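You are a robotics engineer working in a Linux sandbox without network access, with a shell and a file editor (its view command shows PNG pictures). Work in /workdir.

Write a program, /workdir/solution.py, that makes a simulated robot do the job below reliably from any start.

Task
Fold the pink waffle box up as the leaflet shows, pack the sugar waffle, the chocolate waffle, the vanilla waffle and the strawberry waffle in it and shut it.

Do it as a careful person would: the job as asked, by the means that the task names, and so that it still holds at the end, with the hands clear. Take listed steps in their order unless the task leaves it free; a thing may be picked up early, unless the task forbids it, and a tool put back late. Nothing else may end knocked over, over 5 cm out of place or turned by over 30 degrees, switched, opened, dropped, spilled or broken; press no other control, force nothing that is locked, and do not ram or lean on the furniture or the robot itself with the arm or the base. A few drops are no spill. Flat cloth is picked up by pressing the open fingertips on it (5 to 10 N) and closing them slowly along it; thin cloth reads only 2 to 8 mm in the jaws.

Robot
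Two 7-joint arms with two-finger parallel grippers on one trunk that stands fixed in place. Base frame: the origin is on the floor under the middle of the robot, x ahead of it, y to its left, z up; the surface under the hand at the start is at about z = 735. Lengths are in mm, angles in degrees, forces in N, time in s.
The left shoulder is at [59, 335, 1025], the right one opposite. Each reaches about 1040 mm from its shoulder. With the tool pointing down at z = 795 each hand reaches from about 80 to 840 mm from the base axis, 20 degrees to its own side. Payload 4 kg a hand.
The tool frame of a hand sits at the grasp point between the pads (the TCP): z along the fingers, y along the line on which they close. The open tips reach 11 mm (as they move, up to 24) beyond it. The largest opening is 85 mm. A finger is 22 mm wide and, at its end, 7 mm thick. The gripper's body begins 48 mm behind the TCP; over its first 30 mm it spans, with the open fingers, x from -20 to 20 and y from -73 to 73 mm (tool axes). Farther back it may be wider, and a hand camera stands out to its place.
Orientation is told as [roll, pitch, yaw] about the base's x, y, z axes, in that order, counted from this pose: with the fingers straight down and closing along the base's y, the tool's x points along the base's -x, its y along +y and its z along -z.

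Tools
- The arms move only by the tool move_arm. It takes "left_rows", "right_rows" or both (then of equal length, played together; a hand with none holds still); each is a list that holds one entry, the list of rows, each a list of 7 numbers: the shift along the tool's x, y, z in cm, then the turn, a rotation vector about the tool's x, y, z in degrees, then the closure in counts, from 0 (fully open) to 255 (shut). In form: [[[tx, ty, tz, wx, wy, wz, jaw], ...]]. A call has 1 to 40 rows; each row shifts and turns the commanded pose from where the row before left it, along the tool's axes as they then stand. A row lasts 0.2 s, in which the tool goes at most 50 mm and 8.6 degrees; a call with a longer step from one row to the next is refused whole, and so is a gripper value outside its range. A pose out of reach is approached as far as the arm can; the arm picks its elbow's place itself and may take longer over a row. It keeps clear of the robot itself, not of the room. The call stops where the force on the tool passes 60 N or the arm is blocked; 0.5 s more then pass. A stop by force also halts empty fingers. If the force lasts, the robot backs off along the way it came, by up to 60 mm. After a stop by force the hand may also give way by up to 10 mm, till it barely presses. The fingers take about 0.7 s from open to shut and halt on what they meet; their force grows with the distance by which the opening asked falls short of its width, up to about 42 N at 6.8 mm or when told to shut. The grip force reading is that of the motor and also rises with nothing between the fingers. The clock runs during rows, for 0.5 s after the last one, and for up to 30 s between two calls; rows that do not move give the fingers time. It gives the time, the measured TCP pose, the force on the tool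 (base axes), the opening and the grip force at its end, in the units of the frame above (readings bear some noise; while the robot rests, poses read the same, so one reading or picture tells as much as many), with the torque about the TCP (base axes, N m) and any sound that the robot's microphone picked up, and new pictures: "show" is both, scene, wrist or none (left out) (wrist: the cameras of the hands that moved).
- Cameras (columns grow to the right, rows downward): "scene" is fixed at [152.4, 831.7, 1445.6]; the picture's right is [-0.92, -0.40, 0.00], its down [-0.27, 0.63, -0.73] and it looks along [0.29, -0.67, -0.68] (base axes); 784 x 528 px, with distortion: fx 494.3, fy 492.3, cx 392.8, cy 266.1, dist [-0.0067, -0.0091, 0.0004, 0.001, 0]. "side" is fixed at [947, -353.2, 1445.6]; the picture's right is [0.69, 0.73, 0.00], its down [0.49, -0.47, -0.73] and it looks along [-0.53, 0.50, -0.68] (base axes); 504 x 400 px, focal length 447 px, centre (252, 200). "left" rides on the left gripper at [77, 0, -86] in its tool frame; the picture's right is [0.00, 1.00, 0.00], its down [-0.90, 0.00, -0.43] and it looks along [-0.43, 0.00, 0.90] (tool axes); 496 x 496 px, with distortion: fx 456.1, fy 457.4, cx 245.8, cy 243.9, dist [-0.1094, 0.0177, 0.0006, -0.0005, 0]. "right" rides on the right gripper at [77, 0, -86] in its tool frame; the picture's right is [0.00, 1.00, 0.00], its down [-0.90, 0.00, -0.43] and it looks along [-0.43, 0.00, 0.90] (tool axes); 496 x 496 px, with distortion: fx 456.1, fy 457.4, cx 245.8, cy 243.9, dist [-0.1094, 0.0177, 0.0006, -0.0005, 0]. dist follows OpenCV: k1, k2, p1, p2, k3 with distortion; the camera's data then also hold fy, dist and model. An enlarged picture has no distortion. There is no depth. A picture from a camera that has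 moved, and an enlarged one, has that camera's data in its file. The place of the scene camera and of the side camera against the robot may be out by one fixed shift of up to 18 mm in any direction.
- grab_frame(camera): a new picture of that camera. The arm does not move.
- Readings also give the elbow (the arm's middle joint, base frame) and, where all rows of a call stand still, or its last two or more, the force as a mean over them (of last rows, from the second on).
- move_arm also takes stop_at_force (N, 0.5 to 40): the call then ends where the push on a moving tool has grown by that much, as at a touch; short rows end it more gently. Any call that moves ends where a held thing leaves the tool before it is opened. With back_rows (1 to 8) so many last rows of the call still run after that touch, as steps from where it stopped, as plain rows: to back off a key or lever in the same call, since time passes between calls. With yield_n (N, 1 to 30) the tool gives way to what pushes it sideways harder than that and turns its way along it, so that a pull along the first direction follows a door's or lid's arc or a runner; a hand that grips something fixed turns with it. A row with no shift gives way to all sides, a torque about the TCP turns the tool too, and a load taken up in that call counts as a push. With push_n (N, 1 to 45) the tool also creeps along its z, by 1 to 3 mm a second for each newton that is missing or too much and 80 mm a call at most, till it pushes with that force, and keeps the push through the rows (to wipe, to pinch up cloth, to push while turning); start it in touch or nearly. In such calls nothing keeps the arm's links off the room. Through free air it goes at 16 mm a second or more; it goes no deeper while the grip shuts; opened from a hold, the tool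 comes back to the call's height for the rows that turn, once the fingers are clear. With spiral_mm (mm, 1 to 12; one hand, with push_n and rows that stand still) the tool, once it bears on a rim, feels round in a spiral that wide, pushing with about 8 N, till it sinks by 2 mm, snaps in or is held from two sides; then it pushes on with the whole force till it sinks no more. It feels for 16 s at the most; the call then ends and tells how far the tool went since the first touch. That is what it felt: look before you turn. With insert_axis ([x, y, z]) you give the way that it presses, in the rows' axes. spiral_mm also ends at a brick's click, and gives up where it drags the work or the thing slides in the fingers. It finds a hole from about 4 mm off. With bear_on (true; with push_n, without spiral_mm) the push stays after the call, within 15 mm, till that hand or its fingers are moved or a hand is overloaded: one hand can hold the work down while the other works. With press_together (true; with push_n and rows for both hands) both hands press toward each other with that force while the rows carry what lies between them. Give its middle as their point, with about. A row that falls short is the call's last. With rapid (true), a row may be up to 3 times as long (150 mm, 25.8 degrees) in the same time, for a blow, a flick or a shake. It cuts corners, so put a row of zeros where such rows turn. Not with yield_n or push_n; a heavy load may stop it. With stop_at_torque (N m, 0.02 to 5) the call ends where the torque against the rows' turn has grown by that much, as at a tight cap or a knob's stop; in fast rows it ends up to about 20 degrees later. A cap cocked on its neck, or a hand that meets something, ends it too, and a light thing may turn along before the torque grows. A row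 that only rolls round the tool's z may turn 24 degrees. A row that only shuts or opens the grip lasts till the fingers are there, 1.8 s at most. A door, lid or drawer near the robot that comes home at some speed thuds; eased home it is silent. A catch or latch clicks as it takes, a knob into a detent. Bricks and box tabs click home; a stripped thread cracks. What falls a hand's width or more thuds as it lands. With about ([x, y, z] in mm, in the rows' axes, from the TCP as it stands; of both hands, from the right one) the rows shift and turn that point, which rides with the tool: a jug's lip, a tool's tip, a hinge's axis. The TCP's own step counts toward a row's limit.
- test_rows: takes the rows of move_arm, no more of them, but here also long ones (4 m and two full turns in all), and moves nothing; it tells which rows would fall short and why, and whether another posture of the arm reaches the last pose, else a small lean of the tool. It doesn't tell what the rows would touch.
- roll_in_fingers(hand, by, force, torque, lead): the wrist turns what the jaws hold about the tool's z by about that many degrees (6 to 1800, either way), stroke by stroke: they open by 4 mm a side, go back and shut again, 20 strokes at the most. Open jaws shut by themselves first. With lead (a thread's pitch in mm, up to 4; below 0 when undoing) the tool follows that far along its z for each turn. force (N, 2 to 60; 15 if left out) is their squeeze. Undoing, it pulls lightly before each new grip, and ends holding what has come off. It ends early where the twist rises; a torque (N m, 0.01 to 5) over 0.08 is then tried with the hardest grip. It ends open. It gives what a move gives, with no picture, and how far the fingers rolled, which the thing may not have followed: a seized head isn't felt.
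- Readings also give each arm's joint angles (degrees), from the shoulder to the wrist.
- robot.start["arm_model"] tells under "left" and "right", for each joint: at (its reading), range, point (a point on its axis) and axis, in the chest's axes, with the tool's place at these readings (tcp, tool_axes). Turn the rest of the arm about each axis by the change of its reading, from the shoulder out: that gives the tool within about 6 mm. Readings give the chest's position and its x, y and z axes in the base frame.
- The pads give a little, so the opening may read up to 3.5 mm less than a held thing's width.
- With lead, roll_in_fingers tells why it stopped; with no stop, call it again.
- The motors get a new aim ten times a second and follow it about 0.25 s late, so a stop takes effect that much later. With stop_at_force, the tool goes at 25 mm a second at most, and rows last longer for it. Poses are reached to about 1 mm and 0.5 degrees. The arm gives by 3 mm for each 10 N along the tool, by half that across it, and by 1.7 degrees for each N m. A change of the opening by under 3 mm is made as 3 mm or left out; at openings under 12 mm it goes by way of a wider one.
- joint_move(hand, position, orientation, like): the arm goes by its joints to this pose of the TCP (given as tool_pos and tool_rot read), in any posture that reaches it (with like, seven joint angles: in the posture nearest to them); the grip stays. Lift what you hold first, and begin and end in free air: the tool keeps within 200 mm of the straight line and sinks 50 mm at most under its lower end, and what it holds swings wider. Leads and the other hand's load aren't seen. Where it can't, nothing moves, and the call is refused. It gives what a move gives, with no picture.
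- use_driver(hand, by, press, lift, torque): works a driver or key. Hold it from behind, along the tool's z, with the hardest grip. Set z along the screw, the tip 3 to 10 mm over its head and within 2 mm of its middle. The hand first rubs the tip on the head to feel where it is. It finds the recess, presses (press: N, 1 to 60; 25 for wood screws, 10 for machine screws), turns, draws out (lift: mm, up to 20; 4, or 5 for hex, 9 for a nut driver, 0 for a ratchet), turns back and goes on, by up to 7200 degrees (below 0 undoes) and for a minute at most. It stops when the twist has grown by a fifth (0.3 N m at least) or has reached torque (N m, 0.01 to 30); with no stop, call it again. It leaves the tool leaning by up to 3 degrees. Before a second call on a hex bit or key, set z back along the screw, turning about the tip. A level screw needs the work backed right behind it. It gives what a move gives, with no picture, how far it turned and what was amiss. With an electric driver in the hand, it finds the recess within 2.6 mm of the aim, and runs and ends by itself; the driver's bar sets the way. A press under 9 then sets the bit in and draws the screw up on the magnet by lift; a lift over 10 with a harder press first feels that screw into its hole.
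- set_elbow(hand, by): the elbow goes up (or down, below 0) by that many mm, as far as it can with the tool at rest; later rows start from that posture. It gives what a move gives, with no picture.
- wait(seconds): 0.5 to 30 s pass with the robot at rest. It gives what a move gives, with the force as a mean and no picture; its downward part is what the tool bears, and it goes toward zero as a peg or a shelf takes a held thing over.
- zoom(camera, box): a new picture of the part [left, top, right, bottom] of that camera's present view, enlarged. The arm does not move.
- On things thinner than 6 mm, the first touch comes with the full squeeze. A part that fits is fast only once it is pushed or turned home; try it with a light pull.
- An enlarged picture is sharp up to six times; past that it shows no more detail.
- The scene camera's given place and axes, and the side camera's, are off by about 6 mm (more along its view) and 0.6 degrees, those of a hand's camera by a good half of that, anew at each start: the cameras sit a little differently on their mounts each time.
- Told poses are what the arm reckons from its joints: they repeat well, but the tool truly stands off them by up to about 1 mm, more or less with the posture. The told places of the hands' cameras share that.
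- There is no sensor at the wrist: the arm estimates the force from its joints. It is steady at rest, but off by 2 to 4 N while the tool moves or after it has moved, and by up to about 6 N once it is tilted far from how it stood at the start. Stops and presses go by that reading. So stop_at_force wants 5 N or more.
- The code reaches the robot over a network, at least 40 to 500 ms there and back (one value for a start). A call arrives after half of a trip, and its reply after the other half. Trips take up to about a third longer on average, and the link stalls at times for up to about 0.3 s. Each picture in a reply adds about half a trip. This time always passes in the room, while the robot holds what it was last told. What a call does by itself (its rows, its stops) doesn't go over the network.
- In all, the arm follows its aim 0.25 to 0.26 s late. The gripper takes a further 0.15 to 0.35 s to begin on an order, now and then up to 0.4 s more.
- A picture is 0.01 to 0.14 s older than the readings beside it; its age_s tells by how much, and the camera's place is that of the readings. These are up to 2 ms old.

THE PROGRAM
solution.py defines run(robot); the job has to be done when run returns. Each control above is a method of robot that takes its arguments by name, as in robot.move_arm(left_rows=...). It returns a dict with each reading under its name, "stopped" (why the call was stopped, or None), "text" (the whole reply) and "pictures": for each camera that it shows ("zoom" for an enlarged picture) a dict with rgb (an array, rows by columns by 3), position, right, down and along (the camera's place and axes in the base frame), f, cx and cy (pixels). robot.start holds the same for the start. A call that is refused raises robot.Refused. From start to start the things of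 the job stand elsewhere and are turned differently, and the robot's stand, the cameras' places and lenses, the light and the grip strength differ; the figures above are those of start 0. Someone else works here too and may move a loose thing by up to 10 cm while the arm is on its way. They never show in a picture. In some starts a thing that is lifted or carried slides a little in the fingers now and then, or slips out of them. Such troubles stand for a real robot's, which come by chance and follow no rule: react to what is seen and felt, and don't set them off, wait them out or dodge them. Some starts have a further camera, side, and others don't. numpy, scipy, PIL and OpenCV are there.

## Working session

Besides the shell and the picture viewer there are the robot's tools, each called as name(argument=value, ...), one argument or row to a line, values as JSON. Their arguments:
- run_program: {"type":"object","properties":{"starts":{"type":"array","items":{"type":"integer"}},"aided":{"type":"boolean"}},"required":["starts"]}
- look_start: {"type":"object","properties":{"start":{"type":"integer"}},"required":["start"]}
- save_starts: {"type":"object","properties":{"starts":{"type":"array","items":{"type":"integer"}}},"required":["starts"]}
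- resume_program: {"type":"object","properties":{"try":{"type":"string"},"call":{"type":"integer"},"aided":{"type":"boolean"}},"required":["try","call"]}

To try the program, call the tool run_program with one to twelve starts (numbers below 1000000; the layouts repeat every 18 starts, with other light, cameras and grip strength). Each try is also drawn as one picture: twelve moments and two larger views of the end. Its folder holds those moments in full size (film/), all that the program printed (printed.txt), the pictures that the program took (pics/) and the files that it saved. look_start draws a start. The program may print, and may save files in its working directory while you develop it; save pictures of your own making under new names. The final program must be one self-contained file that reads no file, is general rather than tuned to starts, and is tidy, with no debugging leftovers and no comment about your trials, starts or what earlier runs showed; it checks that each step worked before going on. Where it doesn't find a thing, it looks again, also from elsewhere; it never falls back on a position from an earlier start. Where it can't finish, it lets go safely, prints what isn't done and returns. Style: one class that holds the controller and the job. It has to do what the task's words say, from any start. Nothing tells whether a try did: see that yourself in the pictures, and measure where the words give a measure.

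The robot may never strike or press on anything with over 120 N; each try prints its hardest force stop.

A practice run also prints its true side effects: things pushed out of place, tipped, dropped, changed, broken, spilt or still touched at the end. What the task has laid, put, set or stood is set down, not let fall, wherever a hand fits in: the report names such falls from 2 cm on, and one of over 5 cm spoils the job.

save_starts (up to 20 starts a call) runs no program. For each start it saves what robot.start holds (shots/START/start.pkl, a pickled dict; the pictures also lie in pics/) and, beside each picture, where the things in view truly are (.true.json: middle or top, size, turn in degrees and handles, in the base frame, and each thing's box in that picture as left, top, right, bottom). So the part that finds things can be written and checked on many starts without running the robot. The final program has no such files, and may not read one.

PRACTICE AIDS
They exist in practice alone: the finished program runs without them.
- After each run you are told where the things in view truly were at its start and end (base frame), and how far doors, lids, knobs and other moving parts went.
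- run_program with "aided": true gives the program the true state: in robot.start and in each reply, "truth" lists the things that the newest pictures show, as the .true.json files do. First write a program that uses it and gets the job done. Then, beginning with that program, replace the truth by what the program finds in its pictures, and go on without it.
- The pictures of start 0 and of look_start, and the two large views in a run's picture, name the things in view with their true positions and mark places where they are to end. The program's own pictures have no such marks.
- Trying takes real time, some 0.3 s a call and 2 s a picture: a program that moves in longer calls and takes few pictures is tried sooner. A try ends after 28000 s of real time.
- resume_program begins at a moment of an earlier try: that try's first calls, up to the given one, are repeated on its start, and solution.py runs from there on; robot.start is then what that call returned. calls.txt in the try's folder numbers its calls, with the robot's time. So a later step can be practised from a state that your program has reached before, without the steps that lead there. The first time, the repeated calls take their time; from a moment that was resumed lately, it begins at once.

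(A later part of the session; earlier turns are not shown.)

run_program(
  starts=[5004,5005,5006,5007,5008,5009,5010,5011,5012],
)

```text
start 5004: the program ran to its end; ended at 745 s after 461 calls; force stops 0; side effects: none; picture: runs/086_start5004/film.png
truly, at the start (base frame, mm): pink waffle box middle [414.0, 246.0, 736.0], turned -14.0 degrees; sugar waffle middle [491.0, -229.0, 749.0], turned -38.0 degrees; pink waffle box inside top [414.0, 248.0, 737.0], turned -14.0 degrees; chocolate waffle middle [540.0, -171.0, 749.0], turned -43.0 degrees; vanilla waffle middle [404.0, -156.0, 749.0], turned -41.0 degrees; strawberry waffle middle [452.0, -98.0, 749.0], turned -37.0 degrees; pink waffle box back wall middle [441.0, 353.0, 736.0], turned to -0.0 degrees (shut 90.0, open 0.0); pink waffle box right side middle [541.0, 214.0, 736.0], turned to 0.0 degrees (shut 90.0, open 0.0); pink waffle box right back ear middle [567.0, 320.0, 736.0], turned to 0.0 degrees (shut 90.0, open 0.0); waffle tray middle [472.0, -164.0, 741.0], turned -130.0 degrees; pink waffle box front wall middle [387.0, 140.0, 736.0], turned to -0.0 degrees (shut 90.0, open 0.0); pink waffle box right front ear middle [513.0, 106.0, 736.0], turned to -0.0 degrees (shut 90.0, open 0.0); pink waffle box wall top middle [380.0, 113.0, 736.0], turned to -0.0 degrees (shut 90.0, open 0.0); pink waffle box lid middle [467.0, 455.0, 736.0], turned to 0.0 degrees (shut 90.0, open 0.0); pink waffle box left side middle [287.0, 278.0, 736.0], turned to 0.0 degrees (shut 90.0, open 0.0); pink waffle box left back ear middle [314.0, 384.0, 736.0], turned to 0.0 degrees (shut 90.0, open 0.0)
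truly, at the end (base frame, mm): pink waffle box middle [486.0, 109.0, 736.0], turned 0.0 degrees; pink waffle box inside top [486.0, 110.0, 737.0], turned 0.0 degrees; pink waffle box wall top middle [486.0, 26.0, 785.0], turned to 84.3 degrees (shut 90.0, open 0.0); pink waffle box front wall middle [486.0, 23.0, 761.0], turned to 89.4 degrees (shut 90.0, open 0.0); pink waffle box inner wall middle [486.0, 29.0, 762.0], turned to 94.8 degrees (shut 90.0, open 0.0); pink waffle box lid flap middle [486.0, 33.0, 758.0], turned to 85.1 degrees (shut 90.0, open 0.0); pink waffle box lid middle [486.0, 115.0, 782.0], turned to 94.7 degrees (shut 90.0, open 0.0); pink waffle box left lid wing middle [383.0, 112.0, 762.0], turned to 89.6 degrees (shut 90.0, open 0.0); pink waffle box right lid wing middle [589.0, 113.0, 762.0], turned to 87.9 degrees (shut 90.0, open 0.0); pink waffle box left side middle [379.0, 108.0, 761.0], turned to 89.6 degrees (shut 90.0, open 0.0); pink waffle box right side middle [592.0, 110.0, 761.0], turned to 89.9 degrees (shut 90.0, open 0.0); pink waffle box back wall middle [485.0, 196.0, 761.0], turned to 87.6 degrees (shut 90.0, open 0.0); waffle tray middle [472.0, -164.0, 741.0], turned -130.0 degrees; waffle box leaflet middle [789.0, 128.0, 868.0], turned -86.0 degrees
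truly, parts that move: pink waffle box back wall turns from 90 (shut) to 0 (open) degrees: -0 at the start, -0 to 90.8 on the way, 87.6 at the end; pink waffle box right side turns from 90 (shut) to 0 (open) degrees: 0 at the start, 0 to 139.2 on the way, 89.9 at the end; pink waffle box right back ear turns from 90 (shut) to 0 (open) degrees: 0 at the start, -7.1 to 149 on the way, 89.4 at the end; pink waffle box front wall turns from 90 (shut) to 0 (open) degrees: -0 at the start, -0 to 89.7 on the way, 89.4 at the end; pink waffle box right front ear turns from 90 (shut) to 0 (open) degrees: -0 at the start, -7.1 to 145 on the way, 89.6 at the end; pink waffle box wall top turns from 90 (shut) to 0 (open) degrees: -0 at the start, -0 to 98.5 on the way, 84.3 at the end; pink waffle box lid turns from 90 (shut) to 0 (open) degrees: 0 at the start, -0.9 to 94.7 on the way, 94.7 at the end; pink waffle box left side turns from 90 (shut) to 0 (open) degrees: 0 at the start, 0 to 139.3 on the way, 89.6 at the end
The box is folded, packed and shut.

start 5005: the program ran to its end; ended at 823 s after 449 calls; force stops 0; side effects: none; picture: runs/086_start5005/film.png
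truly, at the start (base frame, mm): pink waffle box middle [380.0, 149.0, 736.0], turned -6.0 degrees; sugar waffle middle [392.0, -152.0, 749.0], turned 135.0 degrees; pink waffle box inside top [380.0, 150.0, 737.0], turned -6.0 degrees; chocolate waffle middle [336.0, -204.0, 749.0], turned 130.0 degrees; vanilla waffle middle [470.0, -235.0, 749.0], turned 132.0 degrees; strawberry waffle middle [415.0, -287.0, 749.0], turned 136.0 degrees; pink waffle box right side middle [510.0, 136.0, 736.0], turned to 0.0 degrees (shut 90.0, open 0.0); pink waffle box right front ear middle [498.0, 24.0, 736.0], turned to -0.0 degrees (shut 90.0, open 0.0); pink waffle box front wall middle [368.0, 39.0, 736.0], turned to -0.0 degrees (shut 90.0, open 0.0); pink waffle box wall top middle [366.0, 13.0, 736.0], turned to -0.0 degrees (shut 90.0, open 0.0); pink waffle box right back ear middle [521.0, 244.0, 736.0], turned to 0.0 degrees (shut 90.0, open 0.0); pink waffle box inner wall middle [363.0, -14.0, 736.0], turned to -0.0 degrees (shut 90.0, open 0.0); pink waffle box back wall middle [391.0, 258.0, 736.0], turned to -0.0 degrees (shut 90.0, open 0.0); waffle tray middle [403.0, -219.0, 741.0], turned 43.0 degrees; waffle box leaflet middle [738.0, 118.0, 868.0], turned -92.0 degrees; pink waffle box left side middle [250.0, 162.0, 736.0], turned to 0.0 degrees (shut 90.0, open 0.0)
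truly, at the end (base frame, mm): pink waffle box middle [488.0, 47.0, 736.0], turned 0.0 degrees; pink waffle box inside top [488.0, 49.0, 737.0], turned 0.0 degrees; pink waffle box wall top middle [488.0, -36.0, 785.0], turned to 83.9 degrees (shut 90.0, open 0.0); pink waffle box front wall middle [488.0, -39.0, 761.0], turned to 89.4 degrees (shut 90.0, open 0.0); pink waffle box inner wall middle [488.0, -33.0, 762.0], turned to 95.2 degrees (shut 90.0, open 0.0); pink waffle box lid flap middle [488.0, -29.0, 758.0], turned to 85.1 degrees (shut 90.0, open 0.0); pink waffle box lid middle [488.0, 53.0, 782.0], turned to 94.7 degrees (shut 90.0, open 0.0); pink waffle box right lid wing middle [590.0, 51.0, 762.0], turned to 89.5 degrees (shut 90.0, open 0.0); pink waffle box left lid wing middle [385.0, 50.0, 762.0], turned to 89.5 degrees (shut 90.0, open 0.0); pink waffle box right side middle [594.0, 48.0, 761.0], turned to 90.2 degrees (shut 90.0, open 0.0); pink waffle box left side middle [381.0, 47.0, 761.0], turned to 89.6 degrees (shut 90.0, open 0.0); pink waffle box back wall middle [488.0, 134.0, 761.0], turned to 87.6 degrees (shut 90.0, open 0.0); waffle tray middle [403.0, -219.0, 741.0], turned 43.0 degrees; waffle box leaflet middle [738.0, 118.0, 868.0], turned -92.0 degrees
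truly, parts that move: pink waffle box right side turns from 90 (shut) to 0 (open) degrees: 0 at the start, 0 to 138.9 on the way, 90.2 at the end; pink waffle box right front ear turns from 90 (shut) to 0 (open) degrees: -0 at the start, -6.4 to 148.3 on the way, 89.6 at the end; pink waffle box front wall turns from 90 (shut) to 0 (open) degrees: -0 at the start, -0 to 90.5 on the way, 89.4 at the end; pink waffle box wall top turns from 90 (shut) to 0 (open) degrees: -0 at the start, -0 to 99.5 on the way, 83.9 at the end; pink waffle box right back ear turns from 90 (shut) to 0 (open) degrees: 0 at the start, -6.4 to 147.1 on the way, 89.5 at the end; pink waffle box inner wall turns from 90 (shut) to 0 (open) degrees: -0 at the start, -0 to 108.2 on the way, 95.2 at the end; pink waffle box back wall turns from 90 (shut) to 0 (open) degrees: -0 at the start, -0.2 to 91 on the way, 87.6 at the end; pink waffle box left side turns from 90 (shut) to 0 (open) degrees: 0 at the start, 0 to 139.2 on the way, 89.6 at the end
The box is folded, packed and shut.

start 5006: the program ran to its end; ended at 859 s after 448 calls; force stops 0; side effects: none; picture: runs/086_start5006/film.png
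truly, at the start (base frame, mm): pink waffle box middle [400.0, 254.0, 736.0], turned 9.0 degrees; sugar waffle middle [447.0, -116.0, 749.0], turned 158.0 degrees; pink waffle box inside top [400.0, 255.0, 737.0], turned 9.0 degrees; chocolate waffle middle [416.0, -185.0, 749.0], turned 153.0 degrees; vanilla waffle middle [551.0, -162.0, 749.0], turned 155.0 degrees; strawberry waffle middle [520.0, -232.0, 749.0], turned 159.0 degrees; pink waffle box right side middle [529.0, 274.0, 736.0], turned to 0.0 degrees (shut 90.0, open 0.0); pink waffle box right back ear middle [511.0, 382.0, 736.0], turned to 0.0 degrees (shut 90.0, open 0.0); pink waffle box right front ear middle [546.0, 164.0, 736.0], turned to -0.0 degrees (shut 90.0, open 0.0); pink waffle box back wall middle [383.0, 362.0, 736.0], turned to -0.0 degrees (shut 90.0, open 0.0); waffle box leaflet middle [783.0, 182.0, 868.0], turned -90.0 degrees; pink waffle box right lid wing middle [485.0, 489.0, 736.0], turned to 0.0 degrees (shut 90.0, open 0.0); pink waffle box front wall middle [417.0, 145.0, 736.0], turned to -0.0 degrees (shut 90.0, open 0.0); waffle tray middle [483.0, -174.0, 741.0], turned 66.0 degrees; pink waffle box wall top middle [422.0, 118.0, 736.0], turned to -0.0 degrees (shut 90.0, open 0.0); pink waffle box lid middle [366.0, 467.0, 736.0], turned to 0.0 degrees (shut 90.0, open 0.0)
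truly, at the end (base frame, mm): pink waffle box inside top [488.0, 76.0, 737.0], turned 1.0 degrees; pink waffle box wall top middle [488.0, -8.0, 785.0], turned to 84.0 degrees (shut 90.0, open 0.0); pink waffle box front wall middle [488.0, -11.0, 761.0], turned to 89.4 degrees (shut 90.0, open 0.0); pink waffle box inner wall middle [488.0, -5.0, 762.0], turned to 95.1 degrees (shut 90.0, open 0.0); pink waffle box lid flap middle [488.0, -1.0, 758.0], turned to 85.1 degrees (shut 90.0, open 0.0); pink waffle box lid middle [488.0, 81.0, 782.0], turned to 94.7 degrees (shut 90.0, open 0.0); pink waffle box left lid wing middle [385.0, 78.0, 762.0], turned to 90.4 degrees (shut 90.0, open 0.0); pink waffle box right lid wing middle [590.0, 80.0, 762.0], turned to 89.8 degrees (shut 90.0, open 0.0); pink waffle box right side middle [594.0, 76.0, 761.0], turned to 90.3 degrees (shut 90.0, open 0.0); pink waffle box left side middle [381.0, 74.0, 761.0], turned to 89.6 degrees (shut 90.0, open 0.0); pink waffle box back wall middle [487.0, 162.0, 761.0], turned to 87.6 degrees (shut 90.0, open 0.0); waffle tray middle [483.0, -174.0, 741.0], turned 66.0 degrees; waffle box leaflet middle [783.0, 182.0, 868.0], turned -90.0 degrees
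truly, parts that move: pink waffle box right side turns from 90 (shut) to 0 (open) degrees: 0 at the start, 0 to 139.1 on the way, 90.3 at the end; pink waffle box right back ear turns from 90 (shut) to 0 (open) degrees: 0 at the start, -6.7 to 149.1 on the way, 89.5 at the end; pink waffle box right front ear turns from 90 (shut) to 0 (open) degrees: -0 at the start, -6.7 to 146.7 on the way, 89.6 at the end; pink waffle box back wall turns from 90 (shut) to 0 (open) degrees: -0 at the start, -0.2 to 91.1 on the way, 87.6 at the end; pink waffle box right lid wing turns from 90 (shut) to 0 (open) degrees: 0 at the start, 0 to 152.8 on the way, 89.8 at the end; pink waffle box front wall turns from 90 (shut) to 0 (open) degrees: -0 at the start, -0 to 90.8 on the way, 89.4 at the end; pink waffle box wall top turns from 90 (shut) to 0 (open) degrees: -0 at the start, -0 to 100 on the way, 84 at the end; pink waffle box lid turns from 90 (shut) to 0 (open) degrees: 0 at the start, -0.9 to 94.7 on the way, 94.7 at the end
The box is folded, packed and shut.

start 5007: the program ran to its end; ended at 798 s after 503 calls; force stops 0; side effects: none; picture: runs/086_start5007/film.png
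truly, at the start (base frame, mm): pink waffle box middle [447.0, 351.0, 736.0], turned 9.0 degrees; sugar waffle middle [344.0, -9.0, 749.0], turned 174.0 degrees; pink waffle box inside top [447.0, 352.0, 737.0], turned 9.0 degrees; chocolate waffle middle [333.0, -84.0, 749.0], turned 169.0 degrees; vanilla waffle middle [457.0, -25.0, 749.0], turned 171.0 degrees; strawberry waffle middle [446.0, -100.0, 749.0], turned 175.0 degrees; pink waffle box right side middle [576.0, 371.0, 736.0], turned to 0.0 degrees (shut 90.0, open 0.0); waffle tray middle [395.0, -54.0, 741.0], turned 82.0 degrees; pink waffle box front wall middle [464.0, 242.0, 736.0], turned to -0.0 degrees (shut 90.0, open 0.0); pink waffle box back wall middle [430.0, 459.0, 736.0], turned to -0.0 degrees (shut 90.0, open 0.0); pink waffle box right back ear middle [559.0, 479.0, 736.0], turned to 0.0 degrees (shut 90.0, open 0.0); pink waffle box right front ear middle [593.0, 260.0, 736.0], turned to -0.0 degrees (shut 90.0, open 0.0); pink waffle box wall top middle [468.0, 215.0, 736.0], turned to -0.0 degrees (shut 90.0, open 0.0); pink waffle box inner wall middle [472.0, 189.0, 736.0], turned to -0.0 degrees (shut 90.0, open 0.0); pink waffle box left side middle [318.0, 331.0, 736.0], turned to 0.0 degrees (shut 90.0, open 0.0); waffle box leaflet middle [792.0, 295.0, 868.0], turned -91.0 degrees
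truly, at the end (base frame, mm): pink waffle box middle [480.0, 155.0, 736.0], turned 0.0 degrees; pink waffle box inside top [480.0, 156.0, 737.0], turned 0.0 degrees; pink waffle box wall top middle [480.0, 72.0, 785.0], turned to 84.2 degrees (shut 90.0, open 0.0); pink waffle box front wall middle [480.0, 69.0, 761.0], turned to 89.4 degrees (shut 90.0, open 0.0); pink waffle box inner wall middle [480.0, 75.0, 762.0], turned to 94.9 degrees (shut 90.0, open 0.0); pink waffle box lid flap middle [480.0, 79.0, 758.0], turned to 85.1 degrees (shut 90.0, open 0.0); pink waffle box lid middle [480.0, 161.0, 782.0], turned to 94.7 degrees (shut 90.0, open 0.0); waffle tray middle [395.0, -54.0, 741.0], turned 82.0 degrees; pink waffle box left lid wing middle [378.0, 158.0, 762.0], turned to 91.4 degrees (shut 90.0, open 0.0); pink waffle box right lid wing middle [582.0, 159.0, 762.0], turned to 90.9 degrees (shut 90.0, open 0.0); pink waffle box left side middle [374.0, 154.0, 761.0], turned to 89.6 degrees (shut 90.0, open 0.0); pink waffle box back wall middle [480.0, 241.0, 761.0], turned to 87.6 degrees (shut 90.0, open 0.0); pink waffle box right side middle [586.0, 155.0, 761.0], turned to 90.6 degrees (shut 90.0, open 0.0); waffle box leaflet middle [792.0, 295.0, 868.0], turned -91.0 degrees
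truly, parts that move: pink waffle box right side turns from 90 (shut) to 0 (open) degrees: 0 at the start, 0 to 139.1 on the way, 90.6 at the end; pink waffle box front wall turns from 90 (shut) to 0 (open) degrees: -0 at the start, -0 to 90.3 on the way, 89.4 at the end; pink waffle box back wall turns from 90 (shut) to 0 (open) degrees: -0 at the start, -0 to 90.9 on the way, 87.6 at the end; pink waffle box right back ear turns from 90 (shut) to 0 (open) degrees: 0 at the start, -6.7 to 149.8 on the way, 89.5 at the end; pink waffle box right front ear turns from 90 (shut) to 0 (open) degrees: -0 at the start, -0.7 to 149.6 on the way, 89.6 at the end; pink waffle box wall top turns from 90 (shut) to 0 (open) degrees: -0 at the start, -0 to 99.3 on the way, 84.2 at the end; pink waffle box inner wall turns from 90 (shut) to 0 (open) degrees: -0 at the start, -0 to 108.2 on the way, 94.9 at the end; pink waffle box left side turns from 90 (shut) to 0 (open) degrees: 0 at the start, 0 to 140.4 on the way, 89.6 at the end
The box is folded, packed and shut.

start 5008: the program ran to its end; ended at 856 s after 445 calls; force stops 0; side effects: none; picture: runs/086_start5008/film.png
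truly, at the start (base frame, mm): pink waffle box middle [415.0, 73.0, 736.0], turned -7.0 degrees; sugar waffle middle [476.0, -308.0, 749.0], turned 18.0 degrees; pink waffle box inside top [416.0, 74.0, 737.0], turned -7.0 degrees; chocolate waffle middle [455.0, -235.0, 749.0], turned 13.0 degrees; vanilla waffle middle [367.0, -339.0, 749.0], turned 15.0 degrees; strawberry waffle middle [346.0, -266.0, 749.0], turned 19.0 degrees; pink waffle box front wall middle [402.0, -36.0, 736.0], turned to -0.0 degrees (shut 90.0, open 0.0); pink waffle box wall top middle [399.0, -63.0, 736.0], turned to -0.0 degrees (shut 90.0, open 0.0); pink waffle box inner wall middle [395.0, -90.0, 736.0], turned to -0.0 degrees (shut 90.0, open 0.0); pink waffle box left front ear middle [272.0, -22.0, 736.0], turned to -0.0 degrees (shut 90.0, open 0.0); pink waffle box left side middle [286.0, 89.0, 736.0], turned to 0.0 degrees (shut 90.0, open 0.0); pink waffle box right front ear middle [531.0, -54.0, 736.0], turned to -0.0 degrees (shut 90.0, open 0.0); waffle tray middle [411.0, -287.0, 741.0], turned -74.0 degrees; pink waffle box right side middle [545.0, 57.0, 736.0], turned to 0.0 degrees (shut 90.0, open 0.0); pink waffle box back wall middle [429.0, 182.0, 736.0], turned to -0.0 degrees (shut 90.0, open 0.0); pink waffle box left back ear middle [299.0, 197.0, 736.0], turned to 0.0 degrees (shut 90.0, open 0.0)
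truly, at the end (base frame, mm): pink waffle box middle [441.0, -55.0, 736.0], turned -1.0 degrees; pink waffle box inside top [442.0, -54.0, 737.0], turned -1.0 degrees; pink waffle box wall top middle [440.0, -138.0, 785.0], turned to 84.9 degrees (shut 90.0, open 0.0); pink waffle box front wall middle [440.0, -141.0, 761.0], turned to 89.4 degrees (shut 90.0, open 0.0); pink waffle box inner wall middle [440.0, -135.0, 761.0], turned to 94.3 degrees (shut 90.0, open 0.0); pink waffle box lid flap middle [440.0, -131.0, 758.0], turned to 85.1 degrees (shut 90.0, open 0.0); pink waffle box lid middle [442.0, -49.0, 782.0], turned to 94.7 degrees (shut 90.0, open 0.0); waffle tray middle [411.0, -287.0, 741.0], turned -74.0 degrees; pink waffle box left lid wing middle [339.0, -50.0, 762.0], turned to 90.6 degrees (shut 90.0, open 0.0); pink waffle box right lid wing middle [544.0, -53.0, 762.0], turned to 89.2 degrees (shut 90.0, open 0.0); pink waffle box left side middle [335.0, -54.0, 761.0], turned to 89.6 degrees (shut 90.0, open 0.0); pink waffle box back wall middle [443.0, 31.0, 761.0], turned to 87.6 degrees (shut 90.0, open 0.0); pink waffle box right side middle [548.0, -57.0, 761.0], turned to 89.9 degrees (shut 90.0, open 0.0); waffle box leaflet middle [733.0, 135.0, 868.0], turned -93.0 degrees
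truly, parts that move: pink waffle box front wall turns from 90 (shut) to 0 (open) degrees: -0 at the start, -0 to 90.5 on the way, 89.4 at the end; pink waffle box wall top turns from 90 (shut) to 0 (open) degrees: -0 at the start, -0 to 99.8 on the way, 84.9 at the end; pink waffle box inner wall turns from 90 (shut) to 0 (open) degrees: -0 at the start, -0 to 108 on the way, 94.3 at the end; pink waffle box left front ear turns from 90 (shut) to 0 (open) degrees: -0 at the start, -7 to 146.5 on the way, 89.6 at the end; pink waffle box left side turns from 90 (shut) to 0 (open) degrees: 0 at the start, 0 to 139.2 on the way, 89.6 at the end; pink waffle box right front ear turns from 90 (shut) to 0 (open) degrees: -0 at the start, -7.4 to 148.5 on the way, 89.6 at the end; pink waffle box right side turns from 90 (shut) to 0 (open) degrees: 0 at the start, 0 to 139.4 on the way, 89.9 at the end; pink waffle box back wall turns from 90 (shut) to 0 (open) degrees: -0 at the start, -0.1 to 90.8 on the way, 87.6 at the end
The box is folded, packed and shut.

start 5009: the program ran to its end; ended at 769 s after 449 calls; force stops 0; side effects: none; picture: runs/086_start5009/film.png
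truly, at the start (base frame, mm): pink waffle box middle [349.0, 253.0, 736.0], turned -7.0 degrees; sugar waffle middle [437.0, -159.0, 749.0], turned 56.0 degrees; pink waffle box inside top [350.0, 255.0, 737.0], turned -7.0 degrees; chocolate waffle middle [376.0, -114.0, 749.0], turned 51.0 degrees; vanilla waffle middle [369.0, -251.0, 749.0], turned 53.0 degrees; strawberry waffle middle [308.0, -206.0, 749.0], turned 57.0 degrees; pink waffle box right side middle [479.0, 237.0, 736.0], turned to 0.0 degrees (shut 90.0, open 0.0); pink waffle box right front ear middle [465.0, 126.0, 736.0], turned to -0.0 degrees (shut 90.0, open 0.0); waffle box leaflet middle [739.0, 102.0, 868.0], turned -87.0 degrees; waffle tray middle [372.0, -182.0, 741.0], turned -36.0 degrees; pink waffle box right back ear middle [492.0, 345.0, 736.0], turned to 0.0 degrees (shut 90.0, open 0.0); pink waffle box front wall middle [335.0, 144.0, 736.0], turned to -0.0 degrees (shut 90.0, open 0.0); pink waffle box wall top middle [332.0, 117.0, 736.0], turned to -0.0 degrees (shut 90.0, open 0.0); pink waffle box inner wall middle [329.0, 91.0, 736.0], turned to -0.0 degrees (shut 90.0, open 0.0); pink waffle box back wall middle [363.0, 362.0, 736.0], turned to -0.0 degrees (shut 90.0, open 0.0); pink waffle box right lid wing middle [497.0, 455.0, 736.0], turned to 0.0 degrees (shut 90.0, open 0.0)
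truly, at the end (base frame, mm): pink waffle box middle [495.0, 77.0, 736.0], turned 0.0 degrees; pink waffle box inside top [495.0, 78.0, 737.0], turned 0.0 degrees; pink waffle box wall top middle [495.0, -6.0, 785.0], turned to 84.5 degrees (shut 90.0, open 0.0); pink waffle box front wall middle [495.0, -9.0, 761.0], turned to 89.4 degrees (shut 90.0, open 0.0); pink waffle box inner wall middle [495.0, -3.0, 762.0], turned to 94.7 degrees (shut 90.0, open 0.0); pink waffle box lid flap middle [495.0, 1.0, 758.0], turned to 85.1 degrees (shut 90.0, open 0.0); pink waffle box lid middle [495.0, 83.0, 782.0], turned to 94.7 degrees (shut 90.0, open 0.0); pink waffle box left lid wing middle [393.0, 79.0, 762.0], turned to 91.0 degrees (shut 90.0, open 0.0); pink waffle box back wall middle [494.0, 163.0, 761.0], turned to 87.6 degrees (shut 90.0, open 0.0); pink waffle box left side middle [388.0, 76.0, 761.0], turned to 89.6 degrees (shut 90.0, open 0.0); pink waffle box right lid wing middle [597.0, 81.0, 762.0], turned to 90.1 degrees (shut 90.0, open 0.0); pink waffle box right side middle [601.0, 77.0, 761.0], turned to 89.9 degrees (shut 90.0, open 0.0); waffle tray middle [373.0, -182.0, 741.0], turned -36.0 degrees; waffle box leaflet middle [739.0, 102.0, 868.0], turned -87.0 degrees
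truly, parts that move: pink waffle box right side turns from 90 (shut) to 0 (open) degrees: 0 at the start, 0 to 139.7 on the way, 89.9 at the end; pink waffle box right front ear turns from 90 (shut) to 0 (open) degrees: -0 at the start, -8 to 145.1 on the way, 89.6 at the end; pink waffle box right back ear turns from 90 (shut) to 0 (open) degrees: 0 at the start, -8 to 147.8 on the way, 89.4 at the end; pink waffle box front wall turns from 90 (shut) to 0 (open) degrees: -0 at the start, -0 to 89.8 on the way, 89.4 at the end; pink waffle box wall top turns from 90 (shut) to 0 (open) degrees: -0 at the start, -0 to 88.9 on the way, 84.5 at the end; pink waffle box inner wall turns from 90 (shut) to 0 (open) degrees: -0 at the start, -0 to 108.2 on the way, 94.7 at the end; pink waffle box back wall turns from 90 (shut) to 0 (open) degrees: -0 at the start, -0 to 90.7 on the way, 87.6 at the end; pink waffle box right lid wing turns from 90 (shut) to 0 (open) degrees: 0 at the start, 0 to 153.4 on the way, 90.1 at the end
The box is folded, packed and shut.

start 5010: the program ran to its end; ended at 758 s after 448 calls; force stops 0; side effects: none; picture: runs/086_start5010/film.png
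truly, at the start (base frame, mm): pink waffle box middle [450.0, 194.0, 736.0], turned -23.0 degrees; sugar waffle middle [549.0, -71.0, 749.0], turned 112.0 degrees; pink waffle box inside top [450.0, 195.0, 737.0], turned -23.0 degrees; chocolate waffle middle [478.0, -97.0, 749.0], turned 107.0 degrees; vanilla waffle middle [589.0, -178.0, 749.0], turned 109.0 degrees; strawberry waffle middle [518.0, -204.0, 749.0], turned 113.0 degrees; pink waffle box right back ear middle [613.0, 243.0, 736.0], turned to 0.0 degrees (shut 90.0, open 0.0); pink waffle box back wall middle [493.0, 295.0, 736.0], turned to -0.0 degrees (shut 90.0, open 0.0); pink waffle box right lid wing middle [647.0, 348.0, 736.0], turned to 0.0 degrees (shut 90.0, open 0.0); pink waffle box lid middle [534.0, 392.0, 736.0], turned to 0.0 degrees (shut 90.0, open 0.0); pink waffle box right side middle [570.0, 143.0, 736.0], turned to 0.0 degrees (shut 90.0, open 0.0); waffle box leaflet middle [830.0, 238.0, 868.0], turned -94.0 degrees; pink waffle box left back ear middle [373.0, 345.0, 736.0], turned to 0.0 degrees (shut 90.0, open 0.0); pink waffle box lid flap middle [574.0, 485.0, 736.0], turned to 0.0 degrees (shut 90.0, open 0.0); pink waffle box left lid wing middle [424.0, 442.0, 736.0], turned to 0.0 degrees (shut 90.0, open 0.0); pink waffle box left side middle [330.0, 245.0, 736.0], turned to 0.0 degrees (shut 90.0, open 0.0)
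truly, at the end (base frame, mm): pink waffle box middle [483.0, 121.0, 736.0], turned 0.0 degrees; pink waffle box inside top [483.0, 123.0, 737.0], turned 0.0 degrees; pink waffle box wall top middle [483.0, 38.0, 785.0], turned to 84.2 degrees (shut 90.0, open 0.0); pink waffle box front wall middle [483.0, 35.0, 761.0], turned to 89.4 degrees (shut 90.0, open 0.0); pink waffle box inner wall middle [483.0, 41.0, 762.0], turned to 94.9 degrees (shut 90.0, open 0.0); pink waffle box lid flap middle [483.0, 45.0, 758.0], turned to 85.2 degrees (shut 90.0, open 0.0); pink waffle box lid middle [483.0, 127.0, 782.0], turned to 94.6 degrees (shut 90.0, open 0.0); pink waffle box right lid wing middle [585.0, 125.0, 762.0], turned to 89.0 degrees (shut 90.0, open 0.0); pink waffle box left lid wing middle [381.0, 124.0, 762.0], turned to 90.6 degrees (shut 90.0, open 0.0); pink waffle box right side middle [589.0, 122.0, 761.0], turned to 89.9 degrees (shut 90.0, open 0.0); pink waffle box left side middle [376.0, 120.0, 761.0], turned to 89.6 degrees (shut 90.0, open 0.0); pink waffle box back wall middle [482.0, 208.0, 761.0], turned to 87.6 degrees (shut 90.0, open 0.0); waffle tray middle [533.0, -138.0, 741.0], turned 20.0 degrees; waffle box leaflet middle [830.0, 238.0, 868.0], turned -94.0 degrees
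truly, parts that move: pink waffle box right back ear turns from 90 (shut) to 0 (open) degrees: 0 at the start, -7.6 to 147.3 on the way, 89.4 at the end; pink waffle box back wall turns from 90 (shut) to 0 (open) degrees: -0 at the start, -0.1 to 91 on the way, 87.6 at the end; pink waffle box right lid wing turns from 90 (shut) to 0 (open) degrees: 0 at the start, 0 to 152.9 on the way, 89 at the end; pink waffle box lid turns from 90 (shut) to 0 (open) degrees: 0 at the start, -0.9 to 94.6 on the way, 94.6 at the end; pink waffle box right side turns from 90 (shut) to 0 (open) degrees: 0 at the start, 0 to 139.5 on the way, 89.9 at the end; pink waffle box left back ear turns from 90 (shut) to 0 (open) degrees: 0 at the start, -8.5 to 146.6 on the way, 89.5 at the end; pink waffle box lid flap turns from 90 (shut) to 0 (open) degrees: 0 at the start, 0 to 106.7 on the way, 85.2 at the end; pink waffle box left lid wing turns from 90 (shut) to 0 (open) degrees: 0 at the start, 0 to 154.3 on the way, 90.6 at the end
The box is folded, packed and shut.

start 5011: the program ran to its end; ended at 723 s after 453 calls; force stops 0; side effects: none; picture: runs/086_start5011/film.png
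truly, at the start (base frame, mm): pink waffle box middle [417.0, 227.0, 736.0], turned 9.0 degrees; sugar waffle middle [411.0, -136.0, 749.0], turned 164.0 degrees; pink waffle box inside top [417.0, 229.0, 737.0], turned 9.0 degrees; chocolate waffle middle [388.0, -208.0, 749.0], turned 159.0 degrees; vanilla waffle middle [520.0, -170.0, 749.0], turned 161.0 degrees; strawberry waffle middle [497.0, -243.0, 749.0], turned 165.0 degrees; waffle tray middle [454.0, -189.0, 741.0], turned 72.0 degrees; pink waffle box right front ear middle [563.0, 137.0, 736.0], turned to -0.0 degrees (shut 90.0, open 0.0); pink waffle box front wall middle [434.0, 119.0, 736.0], turned to -0.0 degrees (shut 90.0, open 0.0); pink waffle box right side middle [546.0, 247.0, 736.0], turned to 0.0 degrees (shut 90.0, open 0.0); pink waffle box wall top middle [438.0, 92.0, 736.0], turned to -0.0 degrees (shut 90.0, open 0.0); pink waffle box inner wall middle [442.0, 65.0, 736.0], turned to -0.0 degrees (shut 90.0, open 0.0); waffle box leaflet middle [795.0, 197.0, 868.0], turned -77.0 degrees; pink waffle box right back ear middle [529.0, 355.0, 736.0], turned to 0.0 degrees (shut 90.0, open 0.0); pink waffle box back wall middle [401.0, 336.0, 736.0], turned to -0.0 degrees (shut 90.0, open 0.0); pink waffle box left front ear middle [305.0, 97.0, 736.0], turned to -0.0 degrees (shut 90.0, open 0.0)
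truly, at the end (base frame, mm): pink waffle box inside top [481.0, 42.0, 737.0], turned 0.0 degrees; pink waffle box wall top middle [481.0, -43.0, 785.0], turned to 84.4 degrees (shut 90.0, open 0.0); pink waffle box front wall middle [481.0, -46.0, 761.0], turned to 89.4 degrees (shut 90.0, open 0.0); pink waffle box inner wall middle [481.0, -39.0, 762.0], turned to 94.7 degrees (shut 90.0, open 0.0); pink waffle box lid flap middle [481.0, -35.0, 758.0], turned to 85.1 degrees (shut 90.0, open 0.0); pink waffle box lid middle [481.0, 47.0, 782.0], turned to 94.7 degrees (shut 90.0, open 0.0); waffle tray middle [454.0, -189.0, 741.0], turned 72.0 degrees; pink waffle box right lid wing middle [584.0, 43.0, 762.0], turned to 88.3 degrees (shut 90.0, open 0.0); pink waffle box left lid wing middle [379.0, 44.0, 762.0], turned to 91.0 degrees (shut 90.0, open 0.0); pink waffle box right side middle [587.0, 40.0, 761.0], turned to 90.2 degrees (shut 90.0, open 0.0); pink waffle box left side middle [375.0, 41.0, 761.0], turned to 89.6 degrees (shut 90.0, open 0.0); pink waffle box back wall middle [482.0, 127.0, 761.0], turned to 87.6 degrees (shut 90.0, open 0.0); waffle box leaflet middle [795.0, 197.0, 868.0], turned -77.0 degrees
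truly, parts that move: pink waffle box right front ear turns from 90 (shut) to 0 (open) degrees: -0 at the start, -6 to 147.1 on the way, 89.6 at the end; pink waffle box front wall turns from 90 (shut) to 0 (open) degrees: -0 at the start, -0 to 90.8 on the way, 89.4 at the end; pink waffle box right side turns from 90 (shut) to 0 (open) degrees: 0 at the start, 0 to 138.7 on the way, 90.2 at the end; pink waffle box wall top turns from 90 (shut) to 0 (open) degrees: -0 at the start, -0 to 99.6 on the way, 84.4 at the end; pink waffle box inner wall turns from 90 (shut) to 0 (open) degrees: -0 at the start, -0 to 108 on the way, 94.7 at the end; pink waffle box right back ear turns from 90 (shut) to 0 (open) degrees: 0 at the start, -5.9 to 149.5 on the way, 89.5 at the end; pink waffle box back wall turns from 90 (shut) to 0 (open) degrees: -0 at the start, -0.2 to 91.2 on the way, 87.6 at the end; pink waffle box left front ear turns from 90 (shut) to 0 (open) degrees: -0 at the start, -6.8 to 147.7 on the way, 89.6 at the end
The box is folded, packed and shut.

start 5012: the program ran to its end; ended at 759 s after 469 calls; force stops 0; side effects: none; picture: runs/086_start5012/film.png
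truly, at the start (base frame, mm): pink waffle box middle [407.0, 234.0, 736.0], turned -18.0 degrees; sugar waffle middle [494.0, -220.0, 749.0], turned -43.0 degrees; pink waffle box inside top [408.0, 236.0, 737.0], turned -18.0 degrees; chocolate waffle middle [548.0, -166.0, 749.0], turned -48.0 degrees; vanilla waffle middle [413.0, -140.0, 749.0], turned -46.0 degrees; strawberry waffle middle [467.0, -85.0, 749.0], turned -42.0 degrees; pink waffle box right side middle [531.0, 193.0, 736.0], turned to 0.0 degrees (shut 90.0, open 0.0); pink waffle box right back ear middle [565.0, 297.0, 736.0], turned to 0.0 degrees (shut 90.0, open 0.0); pink waffle box back wall middle [442.0, 339.0, 736.0], turned to -0.0 degrees (shut 90.0, open 0.0); pink waffle box right front ear middle [496.0, 87.0, 736.0], turned to -0.0 degrees (shut 90.0, open 0.0); pink waffle box front wall middle [373.0, 130.0, 736.0], turned to -0.0 degrees (shut 90.0, open 0.0); pink waffle box wall top middle [364.0, 104.0, 736.0], turned to -0.0 degrees (shut 90.0, open 0.0); waffle tray middle [481.0, -153.0, 741.0], turned -135.0 degrees; pink waffle box right lid wing middle [591.0, 404.0, 736.0], turned to 0.0 degrees (shut 90.0, open 0.0); pink waffle box inner wall middle [356.0, 79.0, 736.0], turned to -0.0 degrees (shut 90.0, open 0.0); pink waffle box lid middle [475.0, 439.0, 736.0], turned to 0.0 degrees (shut 90.0, open 0.0)
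truly, at the end (base frame, mm): pink waffle box middle [481.0, 114.0, 736.0], turned -2.0 degrees; pink waffle box inside top [481.0, 115.0, 737.0], turned -2.0 degrees; pink waffle box wall top middle [478.0, 31.0, 785.0], turned to 84.1 degrees (shut 90.0, open 0.0); pink waffle box front wall middle [478.0, 28.0, 761.0], turned to 89.4 degrees (shut 90.0, open 0.0); pink waffle box inner wall middle [478.0, 34.0, 762.0], turned to 95.0 degrees (shut 90.0, open 0.0); pink waffle box lid flap middle [479.0, 38.0, 759.0], turned to 85.5 degrees (shut 90.0, open 0.0); pink waffle box lid middle [482.0, 120.0, 782.0], turned to 94.3 degrees (shut 90.0, open 0.0); pink waffle box left lid wing middle [379.0, 121.0, 763.0], turned to 90.5 degrees (shut 90.0, open 0.0); pink waffle box right lid wing middle [584.0, 114.0, 763.0], turned to 89.6 degrees (shut 90.0, open 0.0); pink waffle box left side middle [375.0, 118.0, 761.0], turned to 89.5 degrees (shut 90.0, open 0.0); pink waffle box right side middle [587.0, 110.0, 761.0], turned to 90.1 degrees (shut 90.0, open 0.0); pink waffle box back wall middle [484.0, 201.0, 761.0], turned to 87.6 degrees (shut 90.0, open 0.0); waffle tray middle [480.0, -153.0, 741.0], turned -135.0 degrees; waffle box leaflet middle [787.0, 79.0, 868.0], turned -96.0 degrees
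truly, parts that move: pink waffle box right side turns from 90 (shut) to 0 (open) degrees: 0 at the start, 0 to 138.7 on the way, 90.1 at the end; pink waffle box right back ear turns from 90 (shut) to 0 (open) degrees: 0 at the start, -6.1 to 149.1 on the way, 89.5 at the end; pink waffle box back wall turns from 90 (shut) to 0 (open) degrees: -0 at the start, -0 to 91.1 on the way, 87.6 at the end; pink waffle box right front ear turns from 90 (shut) to 0 (open) degrees: -0 at the start, -6.1 to 145.8 on the way, 89.6 at the end; pink waffle box front wall turns from 90 (shut) to 0 (open) degrees: -0 at the start, -0 to 90.5 on the way, 89.4 at the end; pink waffle box wall top turns from 90 (shut) to 0 (open) degrees: -0 at the start, -0 to 98.5 on the way, 84.1 at the end; pink waffle box right lid wing turns from 90 (shut) to 0 (open) degrees: 0 at the start, 0 to 152.5 on the way, 89.6 at the end; pink waffle box inner wall turns from 90 (shut) to 0 (open) degrees: -0 at the start, -0 to 107.7 on the way, 95 at the end
Trying again: the waffle is not where it should be.
The box is folded, packed and shut.
```

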